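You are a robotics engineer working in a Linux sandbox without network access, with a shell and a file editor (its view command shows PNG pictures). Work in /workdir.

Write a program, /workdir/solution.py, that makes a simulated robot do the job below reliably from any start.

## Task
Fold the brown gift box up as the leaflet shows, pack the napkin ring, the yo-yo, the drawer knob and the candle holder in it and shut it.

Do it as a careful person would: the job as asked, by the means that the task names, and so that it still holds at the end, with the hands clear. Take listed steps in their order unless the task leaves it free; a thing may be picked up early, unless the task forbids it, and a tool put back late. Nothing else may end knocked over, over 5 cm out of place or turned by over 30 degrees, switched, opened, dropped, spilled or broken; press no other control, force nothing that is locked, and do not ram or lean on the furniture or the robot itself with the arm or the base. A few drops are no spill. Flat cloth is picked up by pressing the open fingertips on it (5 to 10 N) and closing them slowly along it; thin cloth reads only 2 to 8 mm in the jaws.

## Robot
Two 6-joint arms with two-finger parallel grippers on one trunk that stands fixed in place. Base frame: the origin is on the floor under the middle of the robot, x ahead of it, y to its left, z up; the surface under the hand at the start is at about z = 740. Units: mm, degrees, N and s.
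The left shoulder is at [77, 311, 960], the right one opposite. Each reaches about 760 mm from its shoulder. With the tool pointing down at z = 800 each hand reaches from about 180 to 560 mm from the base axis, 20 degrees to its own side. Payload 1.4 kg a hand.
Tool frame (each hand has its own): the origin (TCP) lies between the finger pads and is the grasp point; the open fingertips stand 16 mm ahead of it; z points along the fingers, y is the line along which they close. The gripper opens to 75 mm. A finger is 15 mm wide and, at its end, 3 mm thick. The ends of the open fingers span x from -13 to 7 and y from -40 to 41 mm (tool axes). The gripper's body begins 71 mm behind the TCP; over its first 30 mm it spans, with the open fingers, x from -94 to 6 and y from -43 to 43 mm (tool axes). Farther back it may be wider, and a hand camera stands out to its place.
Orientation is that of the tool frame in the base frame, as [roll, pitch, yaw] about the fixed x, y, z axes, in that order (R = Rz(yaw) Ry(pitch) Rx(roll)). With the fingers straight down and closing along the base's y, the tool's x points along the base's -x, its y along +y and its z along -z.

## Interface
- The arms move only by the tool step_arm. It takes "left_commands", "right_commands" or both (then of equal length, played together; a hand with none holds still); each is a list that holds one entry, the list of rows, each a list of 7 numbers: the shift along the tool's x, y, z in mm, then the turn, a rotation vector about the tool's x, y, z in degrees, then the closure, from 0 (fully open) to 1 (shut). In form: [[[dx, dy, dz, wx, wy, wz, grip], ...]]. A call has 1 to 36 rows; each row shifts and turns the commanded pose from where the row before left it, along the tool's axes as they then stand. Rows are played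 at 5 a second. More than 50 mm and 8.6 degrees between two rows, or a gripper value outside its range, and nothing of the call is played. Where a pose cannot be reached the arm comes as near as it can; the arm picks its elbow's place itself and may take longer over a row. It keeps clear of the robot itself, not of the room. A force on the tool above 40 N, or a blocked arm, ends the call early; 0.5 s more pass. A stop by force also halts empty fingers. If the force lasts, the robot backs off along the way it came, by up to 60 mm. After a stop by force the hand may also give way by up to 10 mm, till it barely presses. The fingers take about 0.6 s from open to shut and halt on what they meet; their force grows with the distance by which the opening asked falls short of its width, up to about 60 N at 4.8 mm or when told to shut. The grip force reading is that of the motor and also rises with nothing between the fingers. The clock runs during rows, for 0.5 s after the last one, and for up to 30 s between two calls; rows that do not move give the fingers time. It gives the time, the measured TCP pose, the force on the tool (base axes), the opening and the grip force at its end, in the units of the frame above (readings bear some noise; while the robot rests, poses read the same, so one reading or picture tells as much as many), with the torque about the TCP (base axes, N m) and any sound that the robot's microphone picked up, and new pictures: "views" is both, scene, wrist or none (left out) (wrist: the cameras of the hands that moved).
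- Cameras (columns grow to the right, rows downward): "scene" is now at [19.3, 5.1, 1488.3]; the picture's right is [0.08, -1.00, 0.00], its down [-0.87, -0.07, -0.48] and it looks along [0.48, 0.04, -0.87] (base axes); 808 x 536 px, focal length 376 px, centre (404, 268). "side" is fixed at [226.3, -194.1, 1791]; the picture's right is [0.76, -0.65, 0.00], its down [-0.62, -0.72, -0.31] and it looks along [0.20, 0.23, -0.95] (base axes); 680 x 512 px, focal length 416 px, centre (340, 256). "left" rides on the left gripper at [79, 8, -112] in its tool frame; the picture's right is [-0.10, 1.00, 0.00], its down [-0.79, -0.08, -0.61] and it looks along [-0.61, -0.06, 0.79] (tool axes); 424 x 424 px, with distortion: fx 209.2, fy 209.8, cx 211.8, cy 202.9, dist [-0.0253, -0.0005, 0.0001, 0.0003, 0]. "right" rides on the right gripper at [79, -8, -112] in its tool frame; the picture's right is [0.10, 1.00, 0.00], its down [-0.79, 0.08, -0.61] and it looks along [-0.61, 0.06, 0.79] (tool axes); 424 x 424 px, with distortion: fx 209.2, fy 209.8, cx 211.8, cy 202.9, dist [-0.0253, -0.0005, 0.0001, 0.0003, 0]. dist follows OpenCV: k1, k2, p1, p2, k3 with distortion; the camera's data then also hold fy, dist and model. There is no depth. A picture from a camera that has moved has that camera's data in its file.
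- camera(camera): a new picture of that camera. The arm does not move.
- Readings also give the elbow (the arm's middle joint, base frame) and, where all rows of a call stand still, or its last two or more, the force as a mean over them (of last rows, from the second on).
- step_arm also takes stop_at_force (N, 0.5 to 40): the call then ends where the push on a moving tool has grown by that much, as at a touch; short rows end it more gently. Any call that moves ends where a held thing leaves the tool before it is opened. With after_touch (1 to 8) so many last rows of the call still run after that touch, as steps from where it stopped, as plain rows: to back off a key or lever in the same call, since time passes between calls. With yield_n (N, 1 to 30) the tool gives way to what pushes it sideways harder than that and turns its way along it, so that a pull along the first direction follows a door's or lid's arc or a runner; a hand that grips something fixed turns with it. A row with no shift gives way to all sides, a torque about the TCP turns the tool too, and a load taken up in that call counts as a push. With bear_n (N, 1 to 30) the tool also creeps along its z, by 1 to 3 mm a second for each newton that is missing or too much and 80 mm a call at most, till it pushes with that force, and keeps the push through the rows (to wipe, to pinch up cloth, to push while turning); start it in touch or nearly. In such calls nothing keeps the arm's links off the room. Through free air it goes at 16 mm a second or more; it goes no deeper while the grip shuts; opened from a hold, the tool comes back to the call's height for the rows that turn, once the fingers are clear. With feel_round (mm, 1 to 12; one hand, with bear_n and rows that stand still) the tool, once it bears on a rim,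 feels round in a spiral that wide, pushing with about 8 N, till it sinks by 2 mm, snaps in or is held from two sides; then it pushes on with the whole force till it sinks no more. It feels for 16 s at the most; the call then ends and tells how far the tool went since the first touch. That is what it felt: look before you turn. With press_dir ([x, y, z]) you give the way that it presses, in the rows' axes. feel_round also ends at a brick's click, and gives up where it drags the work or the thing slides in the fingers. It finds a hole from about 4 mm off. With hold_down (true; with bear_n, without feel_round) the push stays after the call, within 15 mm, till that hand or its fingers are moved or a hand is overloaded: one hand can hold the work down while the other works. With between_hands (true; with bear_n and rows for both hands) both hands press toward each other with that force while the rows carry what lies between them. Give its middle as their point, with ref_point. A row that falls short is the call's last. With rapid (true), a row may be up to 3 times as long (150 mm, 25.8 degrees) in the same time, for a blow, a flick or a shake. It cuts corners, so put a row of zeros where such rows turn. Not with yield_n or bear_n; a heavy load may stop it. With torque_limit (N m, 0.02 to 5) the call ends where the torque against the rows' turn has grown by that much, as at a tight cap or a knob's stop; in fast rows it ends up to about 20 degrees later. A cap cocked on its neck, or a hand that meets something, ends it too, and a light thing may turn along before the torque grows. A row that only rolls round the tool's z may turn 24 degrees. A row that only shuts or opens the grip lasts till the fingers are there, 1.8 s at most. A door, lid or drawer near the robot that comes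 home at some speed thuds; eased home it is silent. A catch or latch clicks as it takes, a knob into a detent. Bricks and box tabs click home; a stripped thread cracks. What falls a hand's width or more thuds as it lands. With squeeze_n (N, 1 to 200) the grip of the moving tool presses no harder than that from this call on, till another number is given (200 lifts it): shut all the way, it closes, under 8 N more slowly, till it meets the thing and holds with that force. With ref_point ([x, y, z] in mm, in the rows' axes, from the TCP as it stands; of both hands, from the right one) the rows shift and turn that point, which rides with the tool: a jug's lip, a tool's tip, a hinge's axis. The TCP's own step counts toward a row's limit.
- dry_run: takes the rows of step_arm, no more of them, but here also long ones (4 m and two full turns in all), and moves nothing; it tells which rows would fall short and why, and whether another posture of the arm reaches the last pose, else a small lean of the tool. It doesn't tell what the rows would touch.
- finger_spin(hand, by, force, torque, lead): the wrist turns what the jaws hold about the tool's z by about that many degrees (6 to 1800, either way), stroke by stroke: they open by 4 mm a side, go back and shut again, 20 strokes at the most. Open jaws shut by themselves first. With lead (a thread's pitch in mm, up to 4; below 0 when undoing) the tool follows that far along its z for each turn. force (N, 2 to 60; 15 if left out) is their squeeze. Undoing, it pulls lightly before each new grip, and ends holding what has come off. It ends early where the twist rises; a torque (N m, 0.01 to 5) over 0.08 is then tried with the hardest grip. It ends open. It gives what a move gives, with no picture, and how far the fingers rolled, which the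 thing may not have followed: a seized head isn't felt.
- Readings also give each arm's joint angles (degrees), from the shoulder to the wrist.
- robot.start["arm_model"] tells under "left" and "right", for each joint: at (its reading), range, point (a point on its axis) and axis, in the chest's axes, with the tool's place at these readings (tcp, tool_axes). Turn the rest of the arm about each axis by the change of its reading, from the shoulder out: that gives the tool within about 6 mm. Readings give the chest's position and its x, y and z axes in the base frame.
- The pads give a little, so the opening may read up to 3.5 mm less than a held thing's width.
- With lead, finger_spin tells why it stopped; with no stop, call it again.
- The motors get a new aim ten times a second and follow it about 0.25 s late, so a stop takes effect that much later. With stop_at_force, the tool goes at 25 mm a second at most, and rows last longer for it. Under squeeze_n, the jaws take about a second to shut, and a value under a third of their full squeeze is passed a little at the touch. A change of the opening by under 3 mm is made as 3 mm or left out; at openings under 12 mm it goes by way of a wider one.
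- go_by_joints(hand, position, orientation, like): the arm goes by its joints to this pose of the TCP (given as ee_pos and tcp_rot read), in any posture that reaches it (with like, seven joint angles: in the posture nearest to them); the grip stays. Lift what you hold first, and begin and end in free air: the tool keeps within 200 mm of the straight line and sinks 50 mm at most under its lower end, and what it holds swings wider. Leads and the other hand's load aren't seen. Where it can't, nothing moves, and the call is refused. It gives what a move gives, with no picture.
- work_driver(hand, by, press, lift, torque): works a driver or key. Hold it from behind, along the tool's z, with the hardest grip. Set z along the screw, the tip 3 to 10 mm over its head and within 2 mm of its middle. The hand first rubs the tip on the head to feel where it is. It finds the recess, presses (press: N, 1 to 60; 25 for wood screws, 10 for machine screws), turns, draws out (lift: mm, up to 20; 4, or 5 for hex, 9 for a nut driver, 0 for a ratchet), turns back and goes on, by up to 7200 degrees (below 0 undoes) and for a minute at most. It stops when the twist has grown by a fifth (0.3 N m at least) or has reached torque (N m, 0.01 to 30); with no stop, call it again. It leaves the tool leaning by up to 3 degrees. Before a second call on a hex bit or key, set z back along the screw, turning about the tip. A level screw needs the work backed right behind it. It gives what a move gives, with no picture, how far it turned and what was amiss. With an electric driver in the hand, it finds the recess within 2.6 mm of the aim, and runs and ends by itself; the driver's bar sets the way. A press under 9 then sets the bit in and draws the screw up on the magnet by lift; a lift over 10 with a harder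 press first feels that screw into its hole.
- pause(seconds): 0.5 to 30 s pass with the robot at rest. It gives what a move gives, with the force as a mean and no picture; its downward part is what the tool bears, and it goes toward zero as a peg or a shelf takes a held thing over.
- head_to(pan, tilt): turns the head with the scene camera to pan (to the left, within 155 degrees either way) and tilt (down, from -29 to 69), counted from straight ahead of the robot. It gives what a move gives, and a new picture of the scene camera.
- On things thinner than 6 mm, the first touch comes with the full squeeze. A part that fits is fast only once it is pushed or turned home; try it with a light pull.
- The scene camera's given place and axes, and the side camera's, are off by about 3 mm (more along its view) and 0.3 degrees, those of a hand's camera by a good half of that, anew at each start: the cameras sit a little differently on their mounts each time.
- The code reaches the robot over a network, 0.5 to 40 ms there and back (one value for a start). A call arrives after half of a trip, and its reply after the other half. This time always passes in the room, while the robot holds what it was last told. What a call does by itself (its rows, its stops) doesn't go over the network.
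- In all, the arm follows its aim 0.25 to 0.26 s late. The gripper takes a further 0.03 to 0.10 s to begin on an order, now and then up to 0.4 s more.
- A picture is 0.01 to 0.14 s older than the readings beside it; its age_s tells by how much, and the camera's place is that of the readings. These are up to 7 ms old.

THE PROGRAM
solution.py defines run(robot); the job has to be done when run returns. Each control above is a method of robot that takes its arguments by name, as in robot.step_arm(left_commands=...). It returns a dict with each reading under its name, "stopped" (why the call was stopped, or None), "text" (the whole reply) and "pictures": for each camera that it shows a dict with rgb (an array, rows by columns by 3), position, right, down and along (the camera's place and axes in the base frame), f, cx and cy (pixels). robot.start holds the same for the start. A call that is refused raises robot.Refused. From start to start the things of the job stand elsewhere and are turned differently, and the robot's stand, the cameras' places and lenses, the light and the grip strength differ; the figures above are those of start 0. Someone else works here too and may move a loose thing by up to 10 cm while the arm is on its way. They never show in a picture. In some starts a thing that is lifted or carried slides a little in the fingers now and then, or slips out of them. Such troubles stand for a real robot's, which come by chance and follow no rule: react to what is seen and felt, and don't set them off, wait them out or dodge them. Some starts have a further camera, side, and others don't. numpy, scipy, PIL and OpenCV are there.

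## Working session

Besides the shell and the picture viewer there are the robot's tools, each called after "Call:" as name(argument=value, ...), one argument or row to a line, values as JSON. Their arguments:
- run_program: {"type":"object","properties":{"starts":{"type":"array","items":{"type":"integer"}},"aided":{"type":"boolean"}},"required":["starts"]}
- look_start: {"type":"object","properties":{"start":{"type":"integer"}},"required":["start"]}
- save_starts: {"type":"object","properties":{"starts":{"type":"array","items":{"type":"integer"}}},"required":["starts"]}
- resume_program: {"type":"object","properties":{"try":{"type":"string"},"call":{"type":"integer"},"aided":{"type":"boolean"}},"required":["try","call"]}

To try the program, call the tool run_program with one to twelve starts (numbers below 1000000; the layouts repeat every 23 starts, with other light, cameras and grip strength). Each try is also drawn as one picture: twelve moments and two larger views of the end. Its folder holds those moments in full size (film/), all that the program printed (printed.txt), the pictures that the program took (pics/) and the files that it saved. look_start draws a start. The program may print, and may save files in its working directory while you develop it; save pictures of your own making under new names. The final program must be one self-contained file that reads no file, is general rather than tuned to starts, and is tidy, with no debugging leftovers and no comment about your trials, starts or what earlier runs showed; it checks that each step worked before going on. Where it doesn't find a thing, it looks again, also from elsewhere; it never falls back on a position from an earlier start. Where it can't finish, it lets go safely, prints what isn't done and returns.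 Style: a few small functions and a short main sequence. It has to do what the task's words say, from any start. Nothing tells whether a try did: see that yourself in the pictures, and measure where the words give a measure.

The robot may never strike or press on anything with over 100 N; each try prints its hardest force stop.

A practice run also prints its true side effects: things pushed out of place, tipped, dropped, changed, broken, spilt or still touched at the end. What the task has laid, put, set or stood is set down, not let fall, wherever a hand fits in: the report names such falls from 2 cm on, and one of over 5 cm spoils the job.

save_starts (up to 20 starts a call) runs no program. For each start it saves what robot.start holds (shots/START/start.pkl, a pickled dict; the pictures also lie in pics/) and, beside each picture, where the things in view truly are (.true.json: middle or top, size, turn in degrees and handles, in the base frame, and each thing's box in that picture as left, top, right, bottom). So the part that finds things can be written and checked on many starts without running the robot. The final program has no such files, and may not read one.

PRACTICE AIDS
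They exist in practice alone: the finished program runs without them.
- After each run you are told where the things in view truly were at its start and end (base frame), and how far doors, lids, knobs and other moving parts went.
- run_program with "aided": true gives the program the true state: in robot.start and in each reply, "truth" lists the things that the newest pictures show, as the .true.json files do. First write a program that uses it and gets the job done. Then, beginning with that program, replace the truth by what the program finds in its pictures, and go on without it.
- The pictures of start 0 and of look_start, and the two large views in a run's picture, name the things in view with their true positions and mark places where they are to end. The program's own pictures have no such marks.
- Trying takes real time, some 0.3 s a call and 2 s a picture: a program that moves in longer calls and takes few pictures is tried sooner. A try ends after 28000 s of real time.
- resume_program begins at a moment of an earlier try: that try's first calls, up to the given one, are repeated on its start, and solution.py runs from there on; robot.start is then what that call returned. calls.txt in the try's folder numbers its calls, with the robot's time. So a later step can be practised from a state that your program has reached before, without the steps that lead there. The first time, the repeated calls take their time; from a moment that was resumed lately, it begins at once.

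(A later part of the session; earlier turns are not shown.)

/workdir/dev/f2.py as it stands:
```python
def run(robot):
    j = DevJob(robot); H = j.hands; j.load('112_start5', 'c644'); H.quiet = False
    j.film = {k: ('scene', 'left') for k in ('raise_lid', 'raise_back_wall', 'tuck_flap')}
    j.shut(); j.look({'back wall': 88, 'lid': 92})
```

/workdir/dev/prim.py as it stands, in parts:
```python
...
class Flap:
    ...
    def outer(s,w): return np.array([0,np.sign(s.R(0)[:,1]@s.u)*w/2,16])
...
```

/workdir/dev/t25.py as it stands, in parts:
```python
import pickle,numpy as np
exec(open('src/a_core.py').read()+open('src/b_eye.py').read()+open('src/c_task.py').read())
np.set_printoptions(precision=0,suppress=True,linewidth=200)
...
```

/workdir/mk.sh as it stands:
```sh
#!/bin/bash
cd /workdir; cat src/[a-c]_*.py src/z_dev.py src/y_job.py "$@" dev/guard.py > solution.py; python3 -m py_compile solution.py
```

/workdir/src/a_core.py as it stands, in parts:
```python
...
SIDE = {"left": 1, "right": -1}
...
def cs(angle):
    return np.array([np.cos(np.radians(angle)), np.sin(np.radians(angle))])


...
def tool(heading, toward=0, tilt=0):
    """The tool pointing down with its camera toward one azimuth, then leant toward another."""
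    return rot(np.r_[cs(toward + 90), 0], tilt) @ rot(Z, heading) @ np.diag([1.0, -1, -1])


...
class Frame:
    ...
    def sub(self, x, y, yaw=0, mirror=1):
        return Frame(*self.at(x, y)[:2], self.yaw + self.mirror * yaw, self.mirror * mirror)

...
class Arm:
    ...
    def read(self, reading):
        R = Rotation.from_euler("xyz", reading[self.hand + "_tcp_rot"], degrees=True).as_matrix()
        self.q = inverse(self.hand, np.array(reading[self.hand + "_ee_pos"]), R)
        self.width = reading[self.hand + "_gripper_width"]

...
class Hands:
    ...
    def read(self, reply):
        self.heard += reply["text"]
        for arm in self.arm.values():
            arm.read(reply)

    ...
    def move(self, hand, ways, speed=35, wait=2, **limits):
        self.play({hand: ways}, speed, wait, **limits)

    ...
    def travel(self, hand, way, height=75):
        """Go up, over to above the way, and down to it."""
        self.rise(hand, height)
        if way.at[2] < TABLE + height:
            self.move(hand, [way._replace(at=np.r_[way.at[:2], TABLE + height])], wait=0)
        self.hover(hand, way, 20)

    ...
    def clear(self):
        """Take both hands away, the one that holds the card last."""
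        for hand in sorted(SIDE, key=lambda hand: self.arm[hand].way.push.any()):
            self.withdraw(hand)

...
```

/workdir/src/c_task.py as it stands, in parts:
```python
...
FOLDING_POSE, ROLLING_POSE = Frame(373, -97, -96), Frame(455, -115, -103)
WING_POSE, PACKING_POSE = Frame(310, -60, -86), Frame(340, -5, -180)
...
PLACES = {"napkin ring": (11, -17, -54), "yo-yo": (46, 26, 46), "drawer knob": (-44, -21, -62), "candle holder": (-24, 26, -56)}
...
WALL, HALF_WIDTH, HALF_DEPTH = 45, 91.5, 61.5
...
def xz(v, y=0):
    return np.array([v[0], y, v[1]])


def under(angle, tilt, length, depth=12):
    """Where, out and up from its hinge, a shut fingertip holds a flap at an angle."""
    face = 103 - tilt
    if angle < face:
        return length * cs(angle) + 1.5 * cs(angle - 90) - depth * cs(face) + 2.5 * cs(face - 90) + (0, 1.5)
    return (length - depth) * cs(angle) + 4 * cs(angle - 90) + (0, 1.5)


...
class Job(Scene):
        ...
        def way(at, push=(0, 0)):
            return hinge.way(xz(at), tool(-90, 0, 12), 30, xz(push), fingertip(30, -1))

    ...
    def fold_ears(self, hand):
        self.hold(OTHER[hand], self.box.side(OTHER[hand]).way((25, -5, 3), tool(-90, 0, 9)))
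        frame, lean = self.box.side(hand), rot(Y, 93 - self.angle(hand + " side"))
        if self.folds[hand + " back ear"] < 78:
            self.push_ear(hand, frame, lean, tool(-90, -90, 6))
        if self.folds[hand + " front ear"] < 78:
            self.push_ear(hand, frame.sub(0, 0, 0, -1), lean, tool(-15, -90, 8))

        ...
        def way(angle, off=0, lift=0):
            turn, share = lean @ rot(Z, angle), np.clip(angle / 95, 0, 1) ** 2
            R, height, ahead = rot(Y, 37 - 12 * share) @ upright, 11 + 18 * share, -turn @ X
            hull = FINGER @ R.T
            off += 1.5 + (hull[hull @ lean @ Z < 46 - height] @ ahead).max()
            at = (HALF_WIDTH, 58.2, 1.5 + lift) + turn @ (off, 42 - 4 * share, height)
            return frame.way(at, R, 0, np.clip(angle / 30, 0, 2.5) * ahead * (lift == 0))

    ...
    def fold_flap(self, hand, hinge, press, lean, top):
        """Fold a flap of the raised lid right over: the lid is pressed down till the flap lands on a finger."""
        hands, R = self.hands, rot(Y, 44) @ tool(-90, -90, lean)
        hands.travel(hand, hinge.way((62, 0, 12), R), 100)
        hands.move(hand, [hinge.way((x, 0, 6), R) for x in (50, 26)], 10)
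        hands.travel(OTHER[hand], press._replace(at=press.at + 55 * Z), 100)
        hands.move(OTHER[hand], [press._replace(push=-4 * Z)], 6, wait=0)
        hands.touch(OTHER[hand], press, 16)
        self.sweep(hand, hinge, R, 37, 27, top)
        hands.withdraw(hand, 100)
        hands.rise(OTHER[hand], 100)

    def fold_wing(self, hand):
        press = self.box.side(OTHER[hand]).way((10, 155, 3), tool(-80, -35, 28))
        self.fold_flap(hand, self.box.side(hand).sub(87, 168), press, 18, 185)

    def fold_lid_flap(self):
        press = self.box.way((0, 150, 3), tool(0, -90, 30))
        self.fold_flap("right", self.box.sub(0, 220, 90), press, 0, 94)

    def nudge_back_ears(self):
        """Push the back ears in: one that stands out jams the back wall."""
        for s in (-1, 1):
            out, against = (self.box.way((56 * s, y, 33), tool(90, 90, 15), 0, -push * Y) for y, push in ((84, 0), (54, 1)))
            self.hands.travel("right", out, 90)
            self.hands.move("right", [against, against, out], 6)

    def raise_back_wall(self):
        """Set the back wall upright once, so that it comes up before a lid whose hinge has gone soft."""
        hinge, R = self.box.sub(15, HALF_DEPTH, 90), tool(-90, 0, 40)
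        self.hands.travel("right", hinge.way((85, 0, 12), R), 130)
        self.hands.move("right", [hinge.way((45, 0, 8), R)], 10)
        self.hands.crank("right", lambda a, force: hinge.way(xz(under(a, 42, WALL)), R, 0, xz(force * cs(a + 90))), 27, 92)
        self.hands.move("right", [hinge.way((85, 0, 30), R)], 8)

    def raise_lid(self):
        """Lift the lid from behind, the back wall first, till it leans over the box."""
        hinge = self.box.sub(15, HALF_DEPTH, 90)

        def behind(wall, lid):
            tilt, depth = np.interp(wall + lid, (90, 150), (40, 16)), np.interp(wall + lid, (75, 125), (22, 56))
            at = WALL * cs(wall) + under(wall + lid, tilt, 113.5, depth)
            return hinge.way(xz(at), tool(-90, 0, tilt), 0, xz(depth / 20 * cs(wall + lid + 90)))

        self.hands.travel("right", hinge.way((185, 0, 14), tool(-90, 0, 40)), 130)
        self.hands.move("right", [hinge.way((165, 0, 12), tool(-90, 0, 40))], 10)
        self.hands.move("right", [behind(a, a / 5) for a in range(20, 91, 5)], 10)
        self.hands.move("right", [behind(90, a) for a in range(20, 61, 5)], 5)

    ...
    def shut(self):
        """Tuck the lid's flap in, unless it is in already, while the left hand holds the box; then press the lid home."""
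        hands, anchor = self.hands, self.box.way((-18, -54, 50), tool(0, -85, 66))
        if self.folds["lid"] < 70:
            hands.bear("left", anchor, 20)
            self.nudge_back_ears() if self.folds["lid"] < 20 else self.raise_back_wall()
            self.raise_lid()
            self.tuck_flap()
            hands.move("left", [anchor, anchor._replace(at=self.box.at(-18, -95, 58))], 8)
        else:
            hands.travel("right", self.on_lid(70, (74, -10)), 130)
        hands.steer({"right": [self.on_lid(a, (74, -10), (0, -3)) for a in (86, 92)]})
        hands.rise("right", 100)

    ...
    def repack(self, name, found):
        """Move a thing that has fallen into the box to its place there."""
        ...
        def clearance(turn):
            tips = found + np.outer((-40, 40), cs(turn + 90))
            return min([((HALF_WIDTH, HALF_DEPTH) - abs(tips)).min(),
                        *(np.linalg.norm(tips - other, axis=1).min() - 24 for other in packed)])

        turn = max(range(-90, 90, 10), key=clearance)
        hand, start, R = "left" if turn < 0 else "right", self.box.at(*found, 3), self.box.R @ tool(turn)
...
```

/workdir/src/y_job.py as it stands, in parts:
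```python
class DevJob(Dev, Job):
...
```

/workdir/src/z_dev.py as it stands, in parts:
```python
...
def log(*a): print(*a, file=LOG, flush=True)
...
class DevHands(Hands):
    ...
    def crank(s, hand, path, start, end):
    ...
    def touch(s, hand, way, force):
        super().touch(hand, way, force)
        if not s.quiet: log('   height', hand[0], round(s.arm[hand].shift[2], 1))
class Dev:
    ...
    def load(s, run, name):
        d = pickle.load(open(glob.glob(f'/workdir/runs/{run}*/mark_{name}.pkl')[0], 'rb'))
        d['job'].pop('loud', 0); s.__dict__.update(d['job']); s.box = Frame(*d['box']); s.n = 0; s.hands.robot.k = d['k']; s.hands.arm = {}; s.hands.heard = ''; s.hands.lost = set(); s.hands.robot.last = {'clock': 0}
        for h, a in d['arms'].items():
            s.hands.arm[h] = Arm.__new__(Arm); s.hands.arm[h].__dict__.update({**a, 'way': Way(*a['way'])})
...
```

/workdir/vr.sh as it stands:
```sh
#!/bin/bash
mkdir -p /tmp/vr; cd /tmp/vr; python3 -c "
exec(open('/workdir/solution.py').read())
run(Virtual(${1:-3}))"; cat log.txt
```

```bash
cd /workdir; cat runs/116_start5/log.txt | sed 's/ \(FW\|IW\|.FE\|WT\|.S\)=[0-9]*//g' | cut -c1-170
```

```text
   steer 5 l e [-0.  0. -7.] push [-1. -0. -2.]
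1218 l bear<shut [-20. -51.  46.] e [-2.  3. -4.] F [ 1. -1. 18.] w0.0 
1225 r raise_back_wall<shut [ 15. 108.   5.] e [-0.  2. -3.] F [2. 1. 2.] w0.0 
   #0 BW=28 LBE=103 LW=98 LID=49 RBE=90 RW=103
   #1 BW=28 LBE=103 LW=98 LID=49 RBE=90 RW=103
   crank 27+7:3 45+1:2 59+1:1 64-1:2 68-1:2 70-0:3 74-0:4 80+0:4 86+0:4 89+1:5 91+1:5
1241 r raise_back_wall<shut [ 17. 148.  28.] e [ 2.  2. -2.] F [-1. -0.  0.] w0.0 
   #2 BW=46 LBE=103 LID=55 RBE=90 RW=103
   #3 BW=46 LBE=103 LID=55 RBE=90 RW=103
1250 r raise_lid<shut [ 19. 228.  10.] e [ 4.  1. -2.] F [-0.  1. -2.] w0.0 
   #4 BW=46 LBE=103 LW=98 LID=55 RBE=90
   #5 BW=46 LBE=103 LW=98 LID=55 RBE=90
1258 r raise_lid<shut [ 15.  42. 113.] e [-0. -2. -1.] F [3. 2. 0.] w0.0 
   #6 BW=50 F=45 LW=98 LID=71 RBE=90 RW=103
   #7 BW=50 F=45 LW=98 LID=71 RBE=90 RW=103
1262 r raise_lid<shut [13.  9. 79.] e [-2. -4.  0.] F [4. 2. 2.] w0.0 
   #8 BW=65 F=45 LW=126 LID=86 RBE=116 RW=150
   #9 BW=65 F=45 LW=126 LID=86 RBE=116 RW=150
1265 r tuck_flap<shut [15. 21. 77.] e [ 0.  7. -3.] F [2. 4. 0.] w70.7 
   #10 F=47 LW=112 LID=79 RBE=122 RW=141
   #11 F=47 LW=112 LID=79 RBE=122 RW=141
1269 r tuck_flap<shut [14. 21. 76.] e [-1.  7. -4.] F [4. 3. 1.] w61.9 
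   #12 F=72 LW=112 LID=83 RBE=117 RW=146
   #13 BW=66 F=72 LW=112 LID=83 RBE=117 RW=146
   steer 10 r e [-0.  2.  0.] push [ 0.  2. -1.]
1284 r tuck_flap<shut [18. 16. 55.] e [ 3. 11. -3.] F [-2. -3.  5.] w74.2 
   #14 BW=61 F=60 LID=104 RBE=108 RW=170
   #15 BW=61 F=60 LID=104 RBE=108 RW=170
1288 l shut<run [-21. -95.  57.] e [-3. -0. -1.] F [ 0.  0. -2.] w0.0 
   steer 7 r e [-11. -13.   8.] push [ 3.  3. -8.]
   #16 [339.  -6. 177.] (1.2 -0.7 -0.3) BW=32/35 LID=53/50 F=65/44 LBE=89/103 DK tilt 180 []
```

```bash
cd /workdir; python3 - <<'E'
s=open('src/c_task.py').read()
a=s.index('    def raise_back_wall(self):'); b=s.index('    def raise_lid(self):')
s=s[:a]+'''    def raise_lid_again(self):
        """A lid that has been shut before folds too soon: push the back wall upright, then stroke on up the lid."""
        hinge, R = self.box.sub(15, HALF_DEPTH, 90), tool(-90, 0, 40)
        self.hands.travel("right", hinge.way((85, 0, 12), R), 130)
        self.hands.move("right", [hinge.way((45, 0, 8), R)], 10)
        self.hands.crank("right", lambda a, force: hinge.way(xz(under(a, 42, WALL)), R, 0, xz(force * cs(a + 90))), 27, 92)
        self.hands.move("right", [hinge.way(xz((2, WALL + 3) + u * cs(147)), tool(-90, 0, 40 - 0.3 * u), 0, (-4, 0, -u / 30))
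                                  for u in range(0, 60, 8)], 5)

'''+s[b:]
s=s.replace('''            self.nudge_back_ears() if self.folds["lid"] < 20 else self.raise_back_wall()
            self.raise_lid()
''','''            self.raise_lid() if self.folds["lid"] < 20 else self.raise_lid_again()
''')
s=s.replace('''        self.hands.travel("right", hinge.way((185, 0, 14), tool(-90, 0, 40)), 130)
''','''        self.nudge_back_ears()
        self.hands.travel("right", hinge.way((185, 0, 14), tool(-90, 0, 40)), 130)
''')
open('src/c_task.py','w').write(s)
E
sed -i "s/'raise_back_wall'/'raise_lid_again', 'shut'/; s/('scene', 'left')/('left', 'scene')/" dev/f2.py; ./mk.sh dev/f2.py
```

```text
(no output)
```

Call:
resume_program(
  try="112_start5",
  call=644,
  aided=true,
)

```text
start 5: the program ran to its end; ended at 1291 s after 68 calls; force stops 0; side effects: none; picture: runs/117_start5/film.png
truly, at the start (base frame, mm): brown gift box middle [337.0, 38.0, 741.0], turned -73.0 degrees; napkin ring middle [250.0, 224.0, 754.0], turned 79.0 degrees; brown gift box inside top [338.0, 39.0, 743.0], turned -73.0 degrees; yo-yo middle [374.0, 356.0, 754.0], turned -119.0 degrees; drawer knob middle [444.0, -117.0, 753.0], turned -161.0 degrees; candle holder middle [281.0, -197.0, 753.0], turned -131.0 degrees; brown gift box left side middle [303.0, 147.0, 741.0], turned to 0.0 degrees (shut 90.0, open 0.0); brown gift box left back ear middle [383.0, 172.0, 741.0], turned to 0.0 degrees (shut 90.0, open 0.0); brown gift box right front ear middle [288.0, -96.0, 741.0], turned to -0.0 degrees (shut 90.0, open 0.0); brown gift box front wall middle [256.0, 13.0, 741.0], turned to -0.0 degrees (shut 90.0, open 0.0); brown gift box wall top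 middle [232.0, 5.0, 741.0], turned to -0.0 degrees (shut 90.0, open 0.0); brown gift box inner wall middle [207.0, -2.0, 741.0], turned to 0.0 degrees (shut 90.0, open 0.0); brown gift box right side middle [371.0, -71.0, 741.0], turned to 0.0 degrees (shut 90.0, open 0.0); brown gift box left front ear middle [220.0, 121.0, 741.0], turned to -0.0 degrees (shut 90.0, open 0.0); brown gift box left lid wing middle [465.0, 186.0, 741.0], turned to 0.0 degrees (shut 90.0, open 0.0); brown gift box back wall middle [417.0, 63.0, 741.0], turned to -0.0 degrees (shut 90.0, open 0.0)
truly, at the end (base frame, mm): brown gift box middle [337.0, 7.0, 741.0], turned 177.0 degrees; napkin ring middle [329.0, 31.0, 757.0], turned 22.0 degrees; brown gift box inside top [337.0, 5.0, 743.0], turned 177.0 degrees; yo-yo middle [284.0, 17.0, 757.0], turned -90.0 degrees; drawer knob middle [381.0, 30.0, 756.0], turned -88.0 degrees; candle holder middle [356.0, -18.0, 756.0], turned 180.0 degrees; brown gift box wall top middle [340.0, 66.0, 786.0], turned to 93.6 degrees (shut 90.0, open 0.0); brown gift box front wall middle [340.0, 69.0, 764.0], turned to 89.4 degrees (shut 90.0, open 0.0); brown gift box inner wall middle [340.0, 62.0, 764.0], turned to 85.5 degrees (shut 90.0, open 0.0); brown gift box lid flap middle [340.0, 57.0, 773.0], turned to 88.3 degrees (shut 90.0, open 0.0); brown gift box back wall middle [334.0, -56.0, 764.0], turned to 87.0 degrees (shut 90.0, open 0.0); box leaflet middle [710.0, 379.0, 873.0], turned -72.0 degrees; brown gift box right back ear middle [269.0, -48.0, 763.0], turned to 89.4 degrees (shut 90.0, open 0.0); brown gift box left back ear middle [400.0, -54.0, 763.0], turned to 89.4 degrees (shut 90.0, open 0.0); brown gift box lid middle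 [337.0, 0.0, 789.0], turned to 90.8 degrees (shut 90.0, open 0.0); brown gift box right lid wing middle [253.0, 7.0, 772.0], turned to 98.8 degrees (shut 90.0, open 0.0)
truly, parts that move: brown gift box left side turns from 90 (shut) to 0 (open) degrees: 0 at the start, 0 to 91.3 on the way, 91.1 at the end; brown gift box left back ear turns from 90 (shut) to 0 (open) degrees: 0 at the start, 0 to 103.2 on the way, 89.4 at the end; brown gift box right front ear turns from 90 (shut) to 0 (open) degrees: -0 at the start, -0 to -0 on the way, -0 at the end; brown gift box front wall turns from 90 (shut) to 0 (open) degrees: -0 at the start, -0 to 90.6 on the way, 89.4 at the end; brown gift box wall top turns from 90 (shut) to 0 (open) degrees: -0 at the start, -0 to 93.6 on the way, 93.6 at the end; brown gift box inner wall turns from 90 (shut) to 0 (open) degrees: 0 at the start, 0 to 89.9 on the way, 85.5 at the end; brown gift box right side turns from 90 (shut) to 0 (open) degrees: 0 at the start, 0 to 91.7 on the way, 91.6 at the end; brown gift box left front ear turns from 90 (shut) to 0 (open) degrees: -0 at the start, -0 to -0 on the way, -0 at the end
```

```bash
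cd /workdir; cat runs/117_start5/log.txt | sed 's/ \(FW\|IW\|.FE\|WT\|.S\)=[0-9]*//g' | cut -c1-170
```

```text
   steer 5 l e [-2.  0. -6.] push [-1. -0. -2.]
1218 l bear<shut [-22. -51.  46.] e [-4.  3. -4.] F [ 1. -1. 18.] w0.0 
1225 r raise_lid_again<shut [ 15. 108.   5.] e [ 0.  2. -3.] F [2. 1. 2.] w0.0 
   #0 BW=27 LBE=103 LW=98 LID=48 RBE=90 RW=103
   #1 BW=27 LBE=103 LW=98 LID=48 RBE=90 RW=103
   crank 27+7:3 46+1:2 59+1:1 64-1:2 68-1:2 71-1:3 73-1:4 78+0:4 83-0:5 89+0:5 89+0:5
1242 r raise_lid_again<shut [13.  7. 80.] e [ -2. -10.   2.] F [ 3.  2. -0.] w0.0 
   #2 BW=83 F=45 LW=97 LID=66 RBE=90 RW=103
   #3 BW=83 F=45 LW=97 LID=66 RBE=90 RW=103
1245 r tuck_flap<shut [14. 16. 77.] e [-1.  2. -3.] F [2. 3. 0.] w71.0 
   #4 BW=82 F=45 LW=97 LID=64 RW=103
   #5 BW=82 F=45 LW=97 LID=64 RW=103
1249 r tuck_flap<shut [13. 13. 77.] e [-2. -1. -3.] F [2. 2. 1.] w61.2 
   #6 BW=83 F=78 LW=97 LID=67 RW=103
   #7 BW=83 F=78 LW=97 LID=67 RW=103
   steer 16 r e [-3. -3. -4.] push [2. 7. 1.]
1270 r tuck_flap<shut [18. 14. 54.] e [ 3.  9. -4.] F [-2. -3.  3.] w74.5 
   #8 BW=86 F=94 LW=96 LID=82 RBE=89 RW=100
   #9 BW=86 F=94 LW=96 LID=82 RBE=89 RW=100
1274 l shut<run [-21. -95.  57.] e [-3.  0. -1.] F [ 1. -0. -2.] w0.0 
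   #10 BW=86 F=92 LW=96 LID=84 RBE=89 RW=99
   #11 BW=86 F=92 LW=96 LID=84 RBE=89 RW=99
   steer 6 r e [-1. -0. -0.] push [ 0. -0.  0.]
   #12 [331.   9. 177.] (0.0 -1.1 -0.2) BW=88/87 LID=88/91 F=68/88 DK tilt 180 []
```

```bash
cd /workdir; python3 - <<'E'
s=open('src/c_task.py').read()
s=s.replace('''            tips = found + np.outer((-40, 40), cs(turn + 90))
            return min([((HALF_WIDTH, HALF_DEPTH) - abs(tips)).min(),
                        *(np.linalg.norm(tips - other, axis=1).min() - 24 for other in packed)])

        turn = max(range(-90, 90, 10), key=clearance)''','''            tips = found + np.outer((-42, 42), cs(turn + 90))
            return min([((HALF_WIDTH, HALF_DEPTH) - abs(np.r_[tips, tips - 32 * cs(turn)])).min(),
                        *(np.linalg.norm(tips - other, axis=1).min() - 24 for other in packed)])

        turn = max(range(-90, 91, 10), key=clearance)''')
open('src/c_task.py','w').write(s)
E
cat > dev/f2.py <<'E'
def run(robot):
    j = DevJob(robot); H = j.hands; j.load('112_start7', 'c414'); H.quiet = False
    j.film = {'crank': ('right',)}
    j.fold_wing('right')
E
./mk.sh dev/f2.py
```

```text
(no output)
```

Call:
resume_program(
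  try="112_start7",
  call=414,
  aided=true,
)

```text
start 7: the program ran to its end; ended at 846 s after 55 calls; force stops 0; side effects: none; picture: runs/118_start7/film.png
truly, at the start (base frame, mm): brown gift box middle [462.0, -139.0, 741.0], turned -79.0 degrees; napkin ring middle [344.0, 166.0, 754.0], turned 171.0 degrees; brown gift box inside top [463.0, -139.0, 743.0], turned -79.0 degrees; yo-yo middle [488.0, 110.0, 754.0], turned -29.0 degrees; drawer knob middle [591.0, -323.0, 753.0], turned 5.0 degrees; candle holder middle [499.0, -349.0, 753.0], turned -103.0 degrees; brown gift box inner wall middle [329.0, -166.0, 741.0], turned to 0.0 degrees (shut 90.0, open 0.0); brown gift box right front ear middle [399.0, -268.0, 741.0], turned to -0.0 degrees (shut 90.0, open 0.0); brown gift box left front ear middle [354.0, -45.0, 741.0], turned to -0.0 degrees (shut 90.0, open 0.0); brown gift box wall top middle [354.0, -161.0, 741.0], turned to -0.0 degrees (shut 90.0, open 0.0); brown gift box front wall middle [379.0, -156.0, 741.0], turned to -0.0 degrees (shut 90.0, open 0.0); brown gift box left side middle [439.0, -28.0, 741.0], turned to 0.0 degrees (shut 90.0, open 0.0); brown gift box right side middle [484.0, -251.0, 741.0], turned to 0.0 degrees (shut 90.0, open 0.0); brown gift box left back ear middle [521.0, -11.0, 741.0], turned to 0.0 degrees (shut 90.0, open 0.0); brown gift box right back ear middle [566.0, -235.0, 741.0], turned to 0.0 degrees (shut 90.0, open 0.0); brown gift box back wall middle [544.0, -123.0, 741.0], turned to -0.0 degrees (shut 90.0, open 0.0)
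truly, at the end (base frame, mm): brown gift box middle [306.0, -59.0, 741.0], turned -87.0 degrees; napkin ring middle [349.0, 282.0, 754.0], turned 172.0 degrees; brown gift box inside top [308.0, -59.0, 743.0], turned -87.0 degrees; yo-yo middle [430.0, 282.0, 754.0], turned -28.0 degrees; drawer knob middle [437.0, -440.0, 753.0], turned -15.0 degrees; candle holder middle [353.0, -438.0, 753.0], turned -103.0 degrees; brown gift box lid middle [465.0, -50.0, 770.0], turned to -0.1 degrees (shut 90.0, open 0.0); brown gift box lid flap middle [536.0, -47.0, 790.0], turned to 0.1 degrees (shut 90.0, open 0.0); brown gift box left lid wing middle [458.0, 34.0, 786.0], turned to 98.1 degrees (shut 90.0, open 0.0); brown gift box right lid wing middle [467.0, -135.0, 786.0], turned to 97.5 degrees (shut 90.0, open 0.0); brown gift box back wall middle [389.0, -54.0, 748.0], turned to 16.2 degrees (shut 90.0, open 0.0); brown gift box left back ear middle [363.0, 11.0, 764.0], turned to 84.5 degrees (shut 90.0, open 0.0); brown gift box right back ear middle [369.0, -122.0, 764.0], turned to 87.4 degrees (shut 90.0, open 0.0); brown gift box left side middle [301.0, 33.0, 764.0], turned to 89.1 degrees (shut 90.0, open 0.0); brown gift box right side middle [311.0, -151.0, 764.0], turned to 89.1 degrees (shut 90.0, open 0.0); brown gift box wall top middle [247.0, -62.0, 787.0], turned to 88.7 degrees (shut 90.0, open 0.0)
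truly, parts that move: brown gift box inner wall turns from 90 (shut) to 0 (open) degrees: 0 at the start, 0 to 107.9 on the way, 90.4 at the end; brown gift box right front ear turns from 90 (shut) to 0 (open) degrees: -0 at the start, -13 to 163 on the way, 89.6 at the end; brown gift box left front ear turns from 90 (shut) to 0 (open) degrees: -0 at the start, -22 to 162.8 on the way, 89.6 at the end; brown gift box wall top turns from 90 (shut) to 0 (open) degrees: -0 at the start, -0 to 97.4 on the way, 88.7 at the end; brown gift box front wall turns from 90 (shut) to 0 (open) degrees: -0 at the start, -0 to 90.6 on the way, 89.3 at the end; brown gift box left side turns from 90 (shut) to 0 (open) degrees: 0 at the start, -0.1 to 144.4 on the way, 89.1 at the end; brown gift box right side turns from 90 (shut) to 0 (open) degrees: 0 at the start, -0.1 to 140.7 on the way, 89.1 at the end; brown gift box left back ear turns from 90 (shut) to 0 (open) degrees: 0 at the start, -22 to 164.1 on the way, 84.5 at the end
```

```bash
cd /workdir; cat runs/118_start7/log.txt | sed 's/ \(FW\|IW\|..E\|WT\|.S\|LW\)=[0-9]*//g' | cut -c1-200 | tr '\n' ' ' | sed 's/  */ /g'
```

```text
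799 r fold_flap<fold_wing [113. 164. 4.] e [-0. -4. -2.] F [ 1. 4. -1.] w0.0 808 l fold_flap<fold_wing [-15. 148. 5.] e [-5. -7. 2.] F [-3. -1. 8.] w0.0 height l -2.4 #0 BW=16 RW=24 #1 BW=16 RW=32 #2 BW=16 RW=34 #3 BW=16 RW=40 #4 BW=16 RW=48 #5 BW=16 RW=58 #6 BW=16 RW=69 #7 BW=16 RW=82 #8 BW=16 RW=93 #9 BW=16 RW=100 #10 BW=16 RW=103 #11 BW=16 RW=110 #12 BW=16 RW=119 #13 BW=16 RW=127 #14 BW=16 RW=135 #15 BW=16 RW=145 #16 BW=16 RW=153 #17 BW=16 RW=164 #18 BW=16 RW=170 #19 BW=16 RW=171 #20 BW=16 RW=171 crank 27-2:3 27-2:4 29-2:5 30-2:6 34-1:6 43-2:6 54-0:6 66-0:6 84-0:5 100+0:4 109+0:4 113-2:4 122-1:4 132-1:4 142-1:4 151+0:4 162+1:4 171+1:4 181+0:4 185-0:4 185+1:4 838 r sweep<fold_flap [124. 165. 51.] e [-0. -3. -4.] F [-0. 0. -3.] w0.0 
```

```bash
cd /workdir; python3 - <<'E'
s=open('src/c_task.py').read()
s=s.replace('''        hands.travel(hand, hinge.way((62, 0, 12), R), 100)
        hands.move(hand, [hinge.way((x, 0, 6), R) for x in (50, 26)], 10)
''','''        hands.travel(hand, hinge.way((62, 0, 16), R), 100)
        hands.touch(hand, hinge.way((62, 0, 2), R), 5)
        hands.move(hand, [hinge.way((x, 0, z), R) for x, z in ((62, 10), (50, 6), (26, 6))], 10)
''')
open('src/c_task.py','w').write(s)
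E
cat > dev/f2.py <<'E'
def run(robot):
    j = DevJob(robot); H = j.hands; j.load('112_start7', 'c414'); H.quiet = False
    log([a.shift for a in H.arm.values()])
    j.film = {'crank': ('right',)}
    j.fold_wing('right')
E
./mk.sh dev/f2.py
```

```text
(no output)
```

Call:
resume_program(
  try="112_start7",
  call=414,
  aided=true,
)

```text
start 7: the program ran to its end; ended at 849 s after 56 calls; force stops 0; side effects: none; picture: runs/119_start7/film.png
truly, at the start (base frame, mm): brown gift box middle [462.0, -139.0, 741.0], turned -79.0 degrees; napkin ring middle [344.0, 166.0, 754.0], turned 171.0 degrees; brown gift box inside top [463.0, -139.0, 743.0], turned -79.0 degrees; yo-yo middle [488.0, 110.0, 754.0], turned -29.0 degrees; drawer knob middle [591.0, -323.0, 753.0], turned 5.0 degrees; candle holder middle [499.0, -349.0, 753.0], turned -103.0 degrees; brown gift box inner wall middle [329.0, -166.0, 741.0], turned to 0.0 degrees (shut 90.0, open 0.0); brown gift box right front ear middle [399.0, -268.0, 741.0], turned to -0.0 degrees (shut 90.0, open 0.0); brown gift box left front ear middle [354.0, -45.0, 741.0], turned to -0.0 degrees (shut 90.0, open 0.0); brown gift box wall top middle [354.0, -161.0, 741.0], turned to -0.0 degrees (shut 90.0, open 0.0); brown gift box front wall middle [379.0, -156.0, 741.0], turned to -0.0 degrees (shut 90.0, open 0.0); brown gift box left side middle [439.0, -28.0, 741.0], turned to 0.0 degrees (shut 90.0, open 0.0); brown gift box right side middle [484.0, -251.0, 741.0], turned to 0.0 degrees (shut 90.0, open 0.0); brown gift box left back ear middle [521.0, -11.0, 741.0], turned to 0.0 degrees (shut 90.0, open 0.0); brown gift box right back ear middle [566.0, -235.0,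 741.0], turned to 0.0 degrees (shut 90.0, open 0.0); brown gift box back wall middle [544.0, -123.0, 741.0], turned to -0.0 degrees (shut 90.0, open 0.0)
truly, at the end (base frame, mm): brown gift box middle [307.0, -60.0, 741.0], turned -88.0 degrees; napkin ring middle [349.0, 282.0, 754.0], turned 172.0 degrees; brown gift box inside top [309.0, -60.0, 743.0], turned -88.0 degrees; yo-yo middle [430.0, 282.0, 754.0], turned -28.0 degrees; drawer knob middle [437.0, -440.0, 753.0], turned -15.0 degrees; candle holder middle [353.0, -438.0, 753.0], turned -103.0 degrees; brown gift box lid middle [467.0, -54.0, 770.0], turned to -0.1 degrees (shut 90.0, open 0.0); brown gift box left lid wing middle [461.0, 31.0, 786.0], turned to 98.1 degrees (shut 90.0, open 0.0); brown gift box lid flap middle [538.0, -51.0, 790.0], turned to 0.1 degrees (shut 90.0, open 0.0); brown gift box right lid wing middle [468.0, -138.0, 786.0], turned to 100.6 degrees (shut 90.0, open 0.0); brown gift box back wall middle [391.0, -57.0, 748.0], turned to 16.1 degrees (shut 90.0, open 0.0); brown gift box left back ear middle [365.0, 9.0, 764.0], turned to 84.5 degrees (shut 90.0, open 0.0); brown gift box right back ear middle [369.0, -124.0, 764.0], turned to 87.4 degrees (shut 90.0, open 0.0); brown gift box left side middle [304.0, 32.0, 764.0], turned to 89.1 degrees (shut 90.0, open 0.0); brown gift box right side middle [311.0, -152.0, 764.0], turned to 89.1 degrees (shut 90.0, open 0.0); brown gift box wall top middle [249.0, -62.0, 787.0], turned to 88.7 degrees (shut 90.0, open 0.0)
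truly, parts that move: brown gift box inner wall turns from 90 (shut) to 0 (open) degrees: 0 at the start, 0 to 90.4 on the way, 90.4 at the end; brown gift box right front ear turns from 90 (shut) to 0 (open) degrees: -0 at the start, -0 to 89.6 on the way, 89.6 at the end; brown gift box left front ear turns from 90 (shut) to 0 (open) degrees: -0 at the start, -0 to -0 on the way, -0 at the end; brown gift box wall top turns from 90 (shut) to 0 (open) degrees: -0 at the start, -0 to 88.7 on the way, 88.7 at the end; brown gift box front wall turns from 90 (shut) to 0 (open) degrees: -0 at the start, -0 to 89.3 on the way, 89.3 at the end; brown gift box left side turns from 90 (shut) to 0 (open) degrees: 0 at the start, 0 to 89.1 on the way, 89.1 at the end; brown gift box right side turns from 90 (shut) to 0 (open) degrees: 0 at the start, 0 to 89.1 on the way, 89.1 at the end; brown gift box left back ear turns from 90 (shut) to 0 (open) degrees: 0 at the start, 0 to 84.5 on the way, 84.5 at the end
```

```bash
cd /workdir; cat runs/119_start7/log.txt | sed 's/ \(FW\|IW\|..E\|WT\|.S\|LW\|BW\)=[0-9]*//g' | cut -c1-200 | tr '\n' ' ' | sed 's/  */ /g'
```

```text
[array([-8., -5., -1.]), array([-23., -1., -7.])] height r -1.6 801 r fold_flap<fold_wing [113. 163. 2.] e [-0. -5. -4.] F [ 0. 3. -2.] w0.0 hover error l [-2. -4. -5.] 810 l fold_flap<fold_wing [-16. 146. 5.] e [-6. -9. 2.] F [-2. -2. 10.] w0.0 height l -2.0 #0 RW=30 #1 RW=31 #2 RW=33 #3 RW=37 #4 RW=44 #5 RW=56 #6 RW=69 #7 RW=78 #8 RW=90 #9 RW=99 #10 RW=109 #11 RW=118 #12 RW=128 #13 RW=136 #14 RW=149 #15 RW=162 #16 RW=171 #17 RW=172 #18 RW=172 #19 RW=172 #20 RW=172 crank 27-4:3 27-4:4 28-3:5 29-2:6 34-0:6 41+0:6 53-0:6 63-0:6 74-1:6 88-1:5 98-1:5 110-0:5 120-1:5 130-0:5 140-0:4 153-0:4 165-0:4 174-1:4 176-1:4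 176-1:5 175-1:7 840 r sweep<fold_flap [124. 167. 51.] e [ 0. -1. -4.] F [-0. -0. -2.] w0.0 
```

```bash
cd /workdir; cat > dev/f5.py <<'E'
def run(robot):
    j = DevJob(robot); H = j.hands
    for d in ((0, 0, 0), (25, 0, 8), (-25, 0, -8), (0, 25, -8), (0, -25, 8)):
        log(d)
        j.box = FOLDING_POSE.sub(*d); j.folds.update({'left side': 75, 'right side': 75})
        for h in SIDE: j.fold_ears(h); H.clear()
        j.box = WING_POSE.sub(*d)
        for h in SIDE: j.fold_wing(h); H.clear()
        j.box = PACKING_POSE.sub(*d); j.fold_lid_flap(); H.clear()
        for lid in (0, 50, 80): j.folds['lid'] = lid; j.shut(); H.clear()
    j.box = PACKING_POSE
    for n in PLACES:
        for f in ((0,0),(50,-25),(-50,30),(-55,-25),(55,30),(-45,45)):
            j.repack(n, np.array(f)); H.clear()
    log(H.worst)
E
./mk.sh dev/f5.py; ./vr.sh | cut -c1-130 | head -60
```

```text
(0, 0, 0)
!! l push_ear<fold_ears room 10 arms 28 leaf 9 [479.  10. 745.] [22. 60. 74. 28. 57. 23.]
!! r steer<steer room 10 arms 0 leaf 184 [325. -13. 808.] [48. 52. 67. 68. 96. 48.]
!! r steer<steer room 10 arms -11 leaf 176 [325. -11. 803.] [49. 58. 59. 75. 99. 50.]
!! r tuck_flap<shut room 10 arms -11 leaf 177 [325. -11. 803.] [49. 57. 60. 74. 99. 50.]
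!! r steer<steer room 10 arms 0 leaf 184 [325. -13. 808.] [48. 52. 67. 68. 96. 48.]
!! r steer<steer room 10 arms -11 leaf 176 [325. -11. 803.] [49. 58. 59. 75. 99. 50.]
!! r tuck_flap<shut room 10 arms -11 leaf 177 [325. -11. 803.] [49. 57. 60. 74. 99. 50.]
(25, 0, 8)
!! r travel<push_ear room -5 arms 8 leaf 247 [ 290. -260.  815.] [  -8.   12.  131.   54.   56. -123.]
!! r hover<hover room -5 arms 80 leaf 348 [ 290. -260.  791.] [  -8.   17.  133.   48.   56. -123.]
!! r push_ear<fold_ears room -3 arms 20 leaf 272 [ 284. -250.  742.] [  -6.   25.  138.   33.   55. -121.]
!! r steer<steer room 10 arms 0 leaf 208 [301. -15. 808.] [51. 47. 75. 64. 97. 44.]
!! r steer<steer room 10 arms -11 leaf 202 [301. -13. 803.] [ 53.  52.  69.  69. 100.  46.]
!! r tuck_flap<shut room 10 arms -11 leaf 202 [301. -13. 803.] [ 53.  52.  70.  69. 100.  46.]
!! r steer<steer room 10 arms 0 leaf 208 [301. -15. 808.] [51. 47. 75. 64. 97. 44.]
!! r steer<steer room 10 arms -11 leaf 202 [301. -13. 803.] [ 53.  52.  69.  69. 100.  46.]
!! r tuck_flap<shut room 10 arms -11 leaf 202 [301. -13. 803.] [ 53.  52.  70.  69. 100.  46.]
(-25, 0, -8)
!! l hover<hover room 10 arms 101 leaf -12 [492.  31. 792.] [19. 62. 57. 49. 54. 11.]
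!! l push_ear<fold_ears room 10 arms 22 leaf -12 [496.  19. 745.] [20. 69. 55. 44. 54. 12.]
!! l hover<hover room 10 arms 480 leaf 8 [486. 102. 819.] [  9.  39. 100.  13.  51.  23.]
!! l touch<touch room 10 arms 501 leaf -2 [486. 102. 740.] [  9.  50. 102.  -0.  51.  23.]
!! l fold_flap<fold_wing room 10 arms 465 leaf 1 [486. 102. 746.] [  9.  49. 102.   1.  51.  23.]
!! l crank<crank room 10 arms 96 leaf 9 [484.  66. 752.] [ 14.  49. 101.  -2.  53.  28.]
!! r steer<steer room 10 arms 0 leaf 147 [349. -10. 808.] [45. 57. 57. 74. 96. 53.]
!! r steer<steer room 7 arms -11 leaf 138 [349.  -9. 803.] [46. 65. 45. 82. 98. 55.]
!! r tuck_flap<shut room 10 arms -11 leaf 139 [349.  -9. 803.] [46. 64. 46. 81. 98. 55.]
!! r steer<steer room 10 arms 0 leaf 147 [349. -10. 808.] [45. 57. 57. 74. 96. 53.]
!! r steer<steer room 7 arms -11 leaf 138 [349.  -9. 803.] [46. 65. 45. 82. 98. 55.]
!! r tuck_flap<shut room 10 arms -11 leaf 139 [349.  -9. 803.] [46. 64. 46. 81. 98. 55.]
(0, 25, -8)
!! l travel<push_ear room 10 arms 99 leaf 1 [325. 390. 912.] [-18.  13. 102.  66.  87. -19.]
!! l hover<hover room 10 arms 102 leaf -17 [514.   4. 792.] [21. 74. 34. 59. 54. 13.]
!! l push_ear<fold_ears room -9 arms 26 leaf -19 [516. -39. 755.] [25. 88. 14. 63. 56. 18.]
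!! l hover<hover room 10 arms 461 leaf -12 [513.  79. 819.] [11. 44. 91. 15. 52. 25.]
!! l touch<touch room 10 arms 482 leaf -12 [513.  79. 740.] [11. 55. 92.  3. 52. 25.]
!! l fold_flap<fold_wing room 10 arms 447 leaf -12 [513.  79. 746.] [11. 54. 92.  4. 52. 25.]
!! l crank<crank room 10 arms 96 leaf -12 [510.  42. 752.] [16. 54. 91.  2. 54. 30.]
!! l crank<crank room 10 arms 91 leaf -12 [510.  39. 757.] [16. 53. 91.  3. 55. 31.]
!! l crank<crank room 10 arms 87 leaf -9 [510.  34. 760.] [17. 53. 91.  3. 55. 31.]
!! l crank<crank room 10 arms 83 leaf -7 [510.  30. 763.] [17. 53. 91.  3. 55. 32.]
!! l crank<crank room 10 arms 79 leaf -6 [509.  27. 765.] [18. 53. 90.  3. 55. 32.]
!! l crank<crank room 10 arms 75 leaf -4 [509.  23. 766.] [18. 53. 90.  3. 56. 32.]
!! l crank<crank room 10 arms 72 leaf -3 [509.  19. 767.] [19. 53. 90.  3. 56. 33.]
!! l crank<crank room 10 arms 68 leaf -3 [508.  15. 767.] [19. 53. 90.  3. 56. 33.]
!! l crank<crank room 10 arms 64 leaf -3 [508.  11. 766.] [20. 53. 89.  3. 56. 34.]
!! l crank<crank room 10 arms 60 leaf -3 [508.   7. 765.] [20. 53. 89.  3. 57. 34.]
!! l crank<crank room 10 arms 57 leaf -3 [508.   4. 763.] [21. 54. 89.  2. 57. 35.]
!! l crank<crank room 10 arms 54 leaf -4 [507.   1. 761.] [21. 54. 89.  2. 57. 35.]
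!! l crank<crank room 10 arms 52 leaf -6 [507.  -2. 758.] [21. 55. 88.  1. 57. 35.]
!! l crank<crank room 10 arms 49 leaf -7 [507.  -5. 755.] [22. 55. 88.  1. 58. 36.]
!! l crank<crank room 10 arms 47 leaf -9 [507.  -6. 751.] [22. 56. 88.  0. 58. 36.]
!! l crank<crank room 10 arms 46 leaf -11 [507.  -8. 748.] [22. 57. 88. -0. 58. 36.]
!! l crank<crank room 10 arms 46 leaf -12 [507.  -8. 744.] [22. 57. 88. -1. 58. 36.]
!! l crank<crank room 10 arms 46 leaf -12 [507.  -8. 743.] [22. 57. 88. -1. 58. 36.]
!! l crank<crank room 10 arms 46 leaf -12 [507.  -8. 743.] [22. 57. 88. -1. 58. 36.]
!! l crank<crank room 10 arms 46 leaf -12 [507.  -8. 743.] [22. 57. 88. -1. 58. 36.]
!! l sweep<fold_flap room 10 arms 46 leaf -12 [507.  -8. 743.] [22. 57. 88. -1. 58. 36.]
!! l rise<withdraw room 10 arms 96 leaf 9 [511.  54. 795.] [15. 48. 91.  9. 54. 29.]
```

```bash
cd /workdir && cat mk.sh fin.sh && wc -l src/*.py && cat dev/f1.py
```

```text
#!/bin/bash
cd /workdir; cat src/[a-c]_*.py src/z_dev.py src/y_job.py "$@" dev/guard.py > solution.py; python3 -m py_compile solution.py
#!/bin/bash
cd /workdir; cat src/[a-d]_*.py > solution.py; python3 -m py_compile solution.py
  363 src/a_core.py
  335 src/b_eye.py
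  515 src/c_task.py
   20 src/d_run.py
   45 src/y_job.py
  114 src/z_dev.py
 1392 total
def run(robot):
    j = DevJob(robot); j.loud = (); j.script()
```

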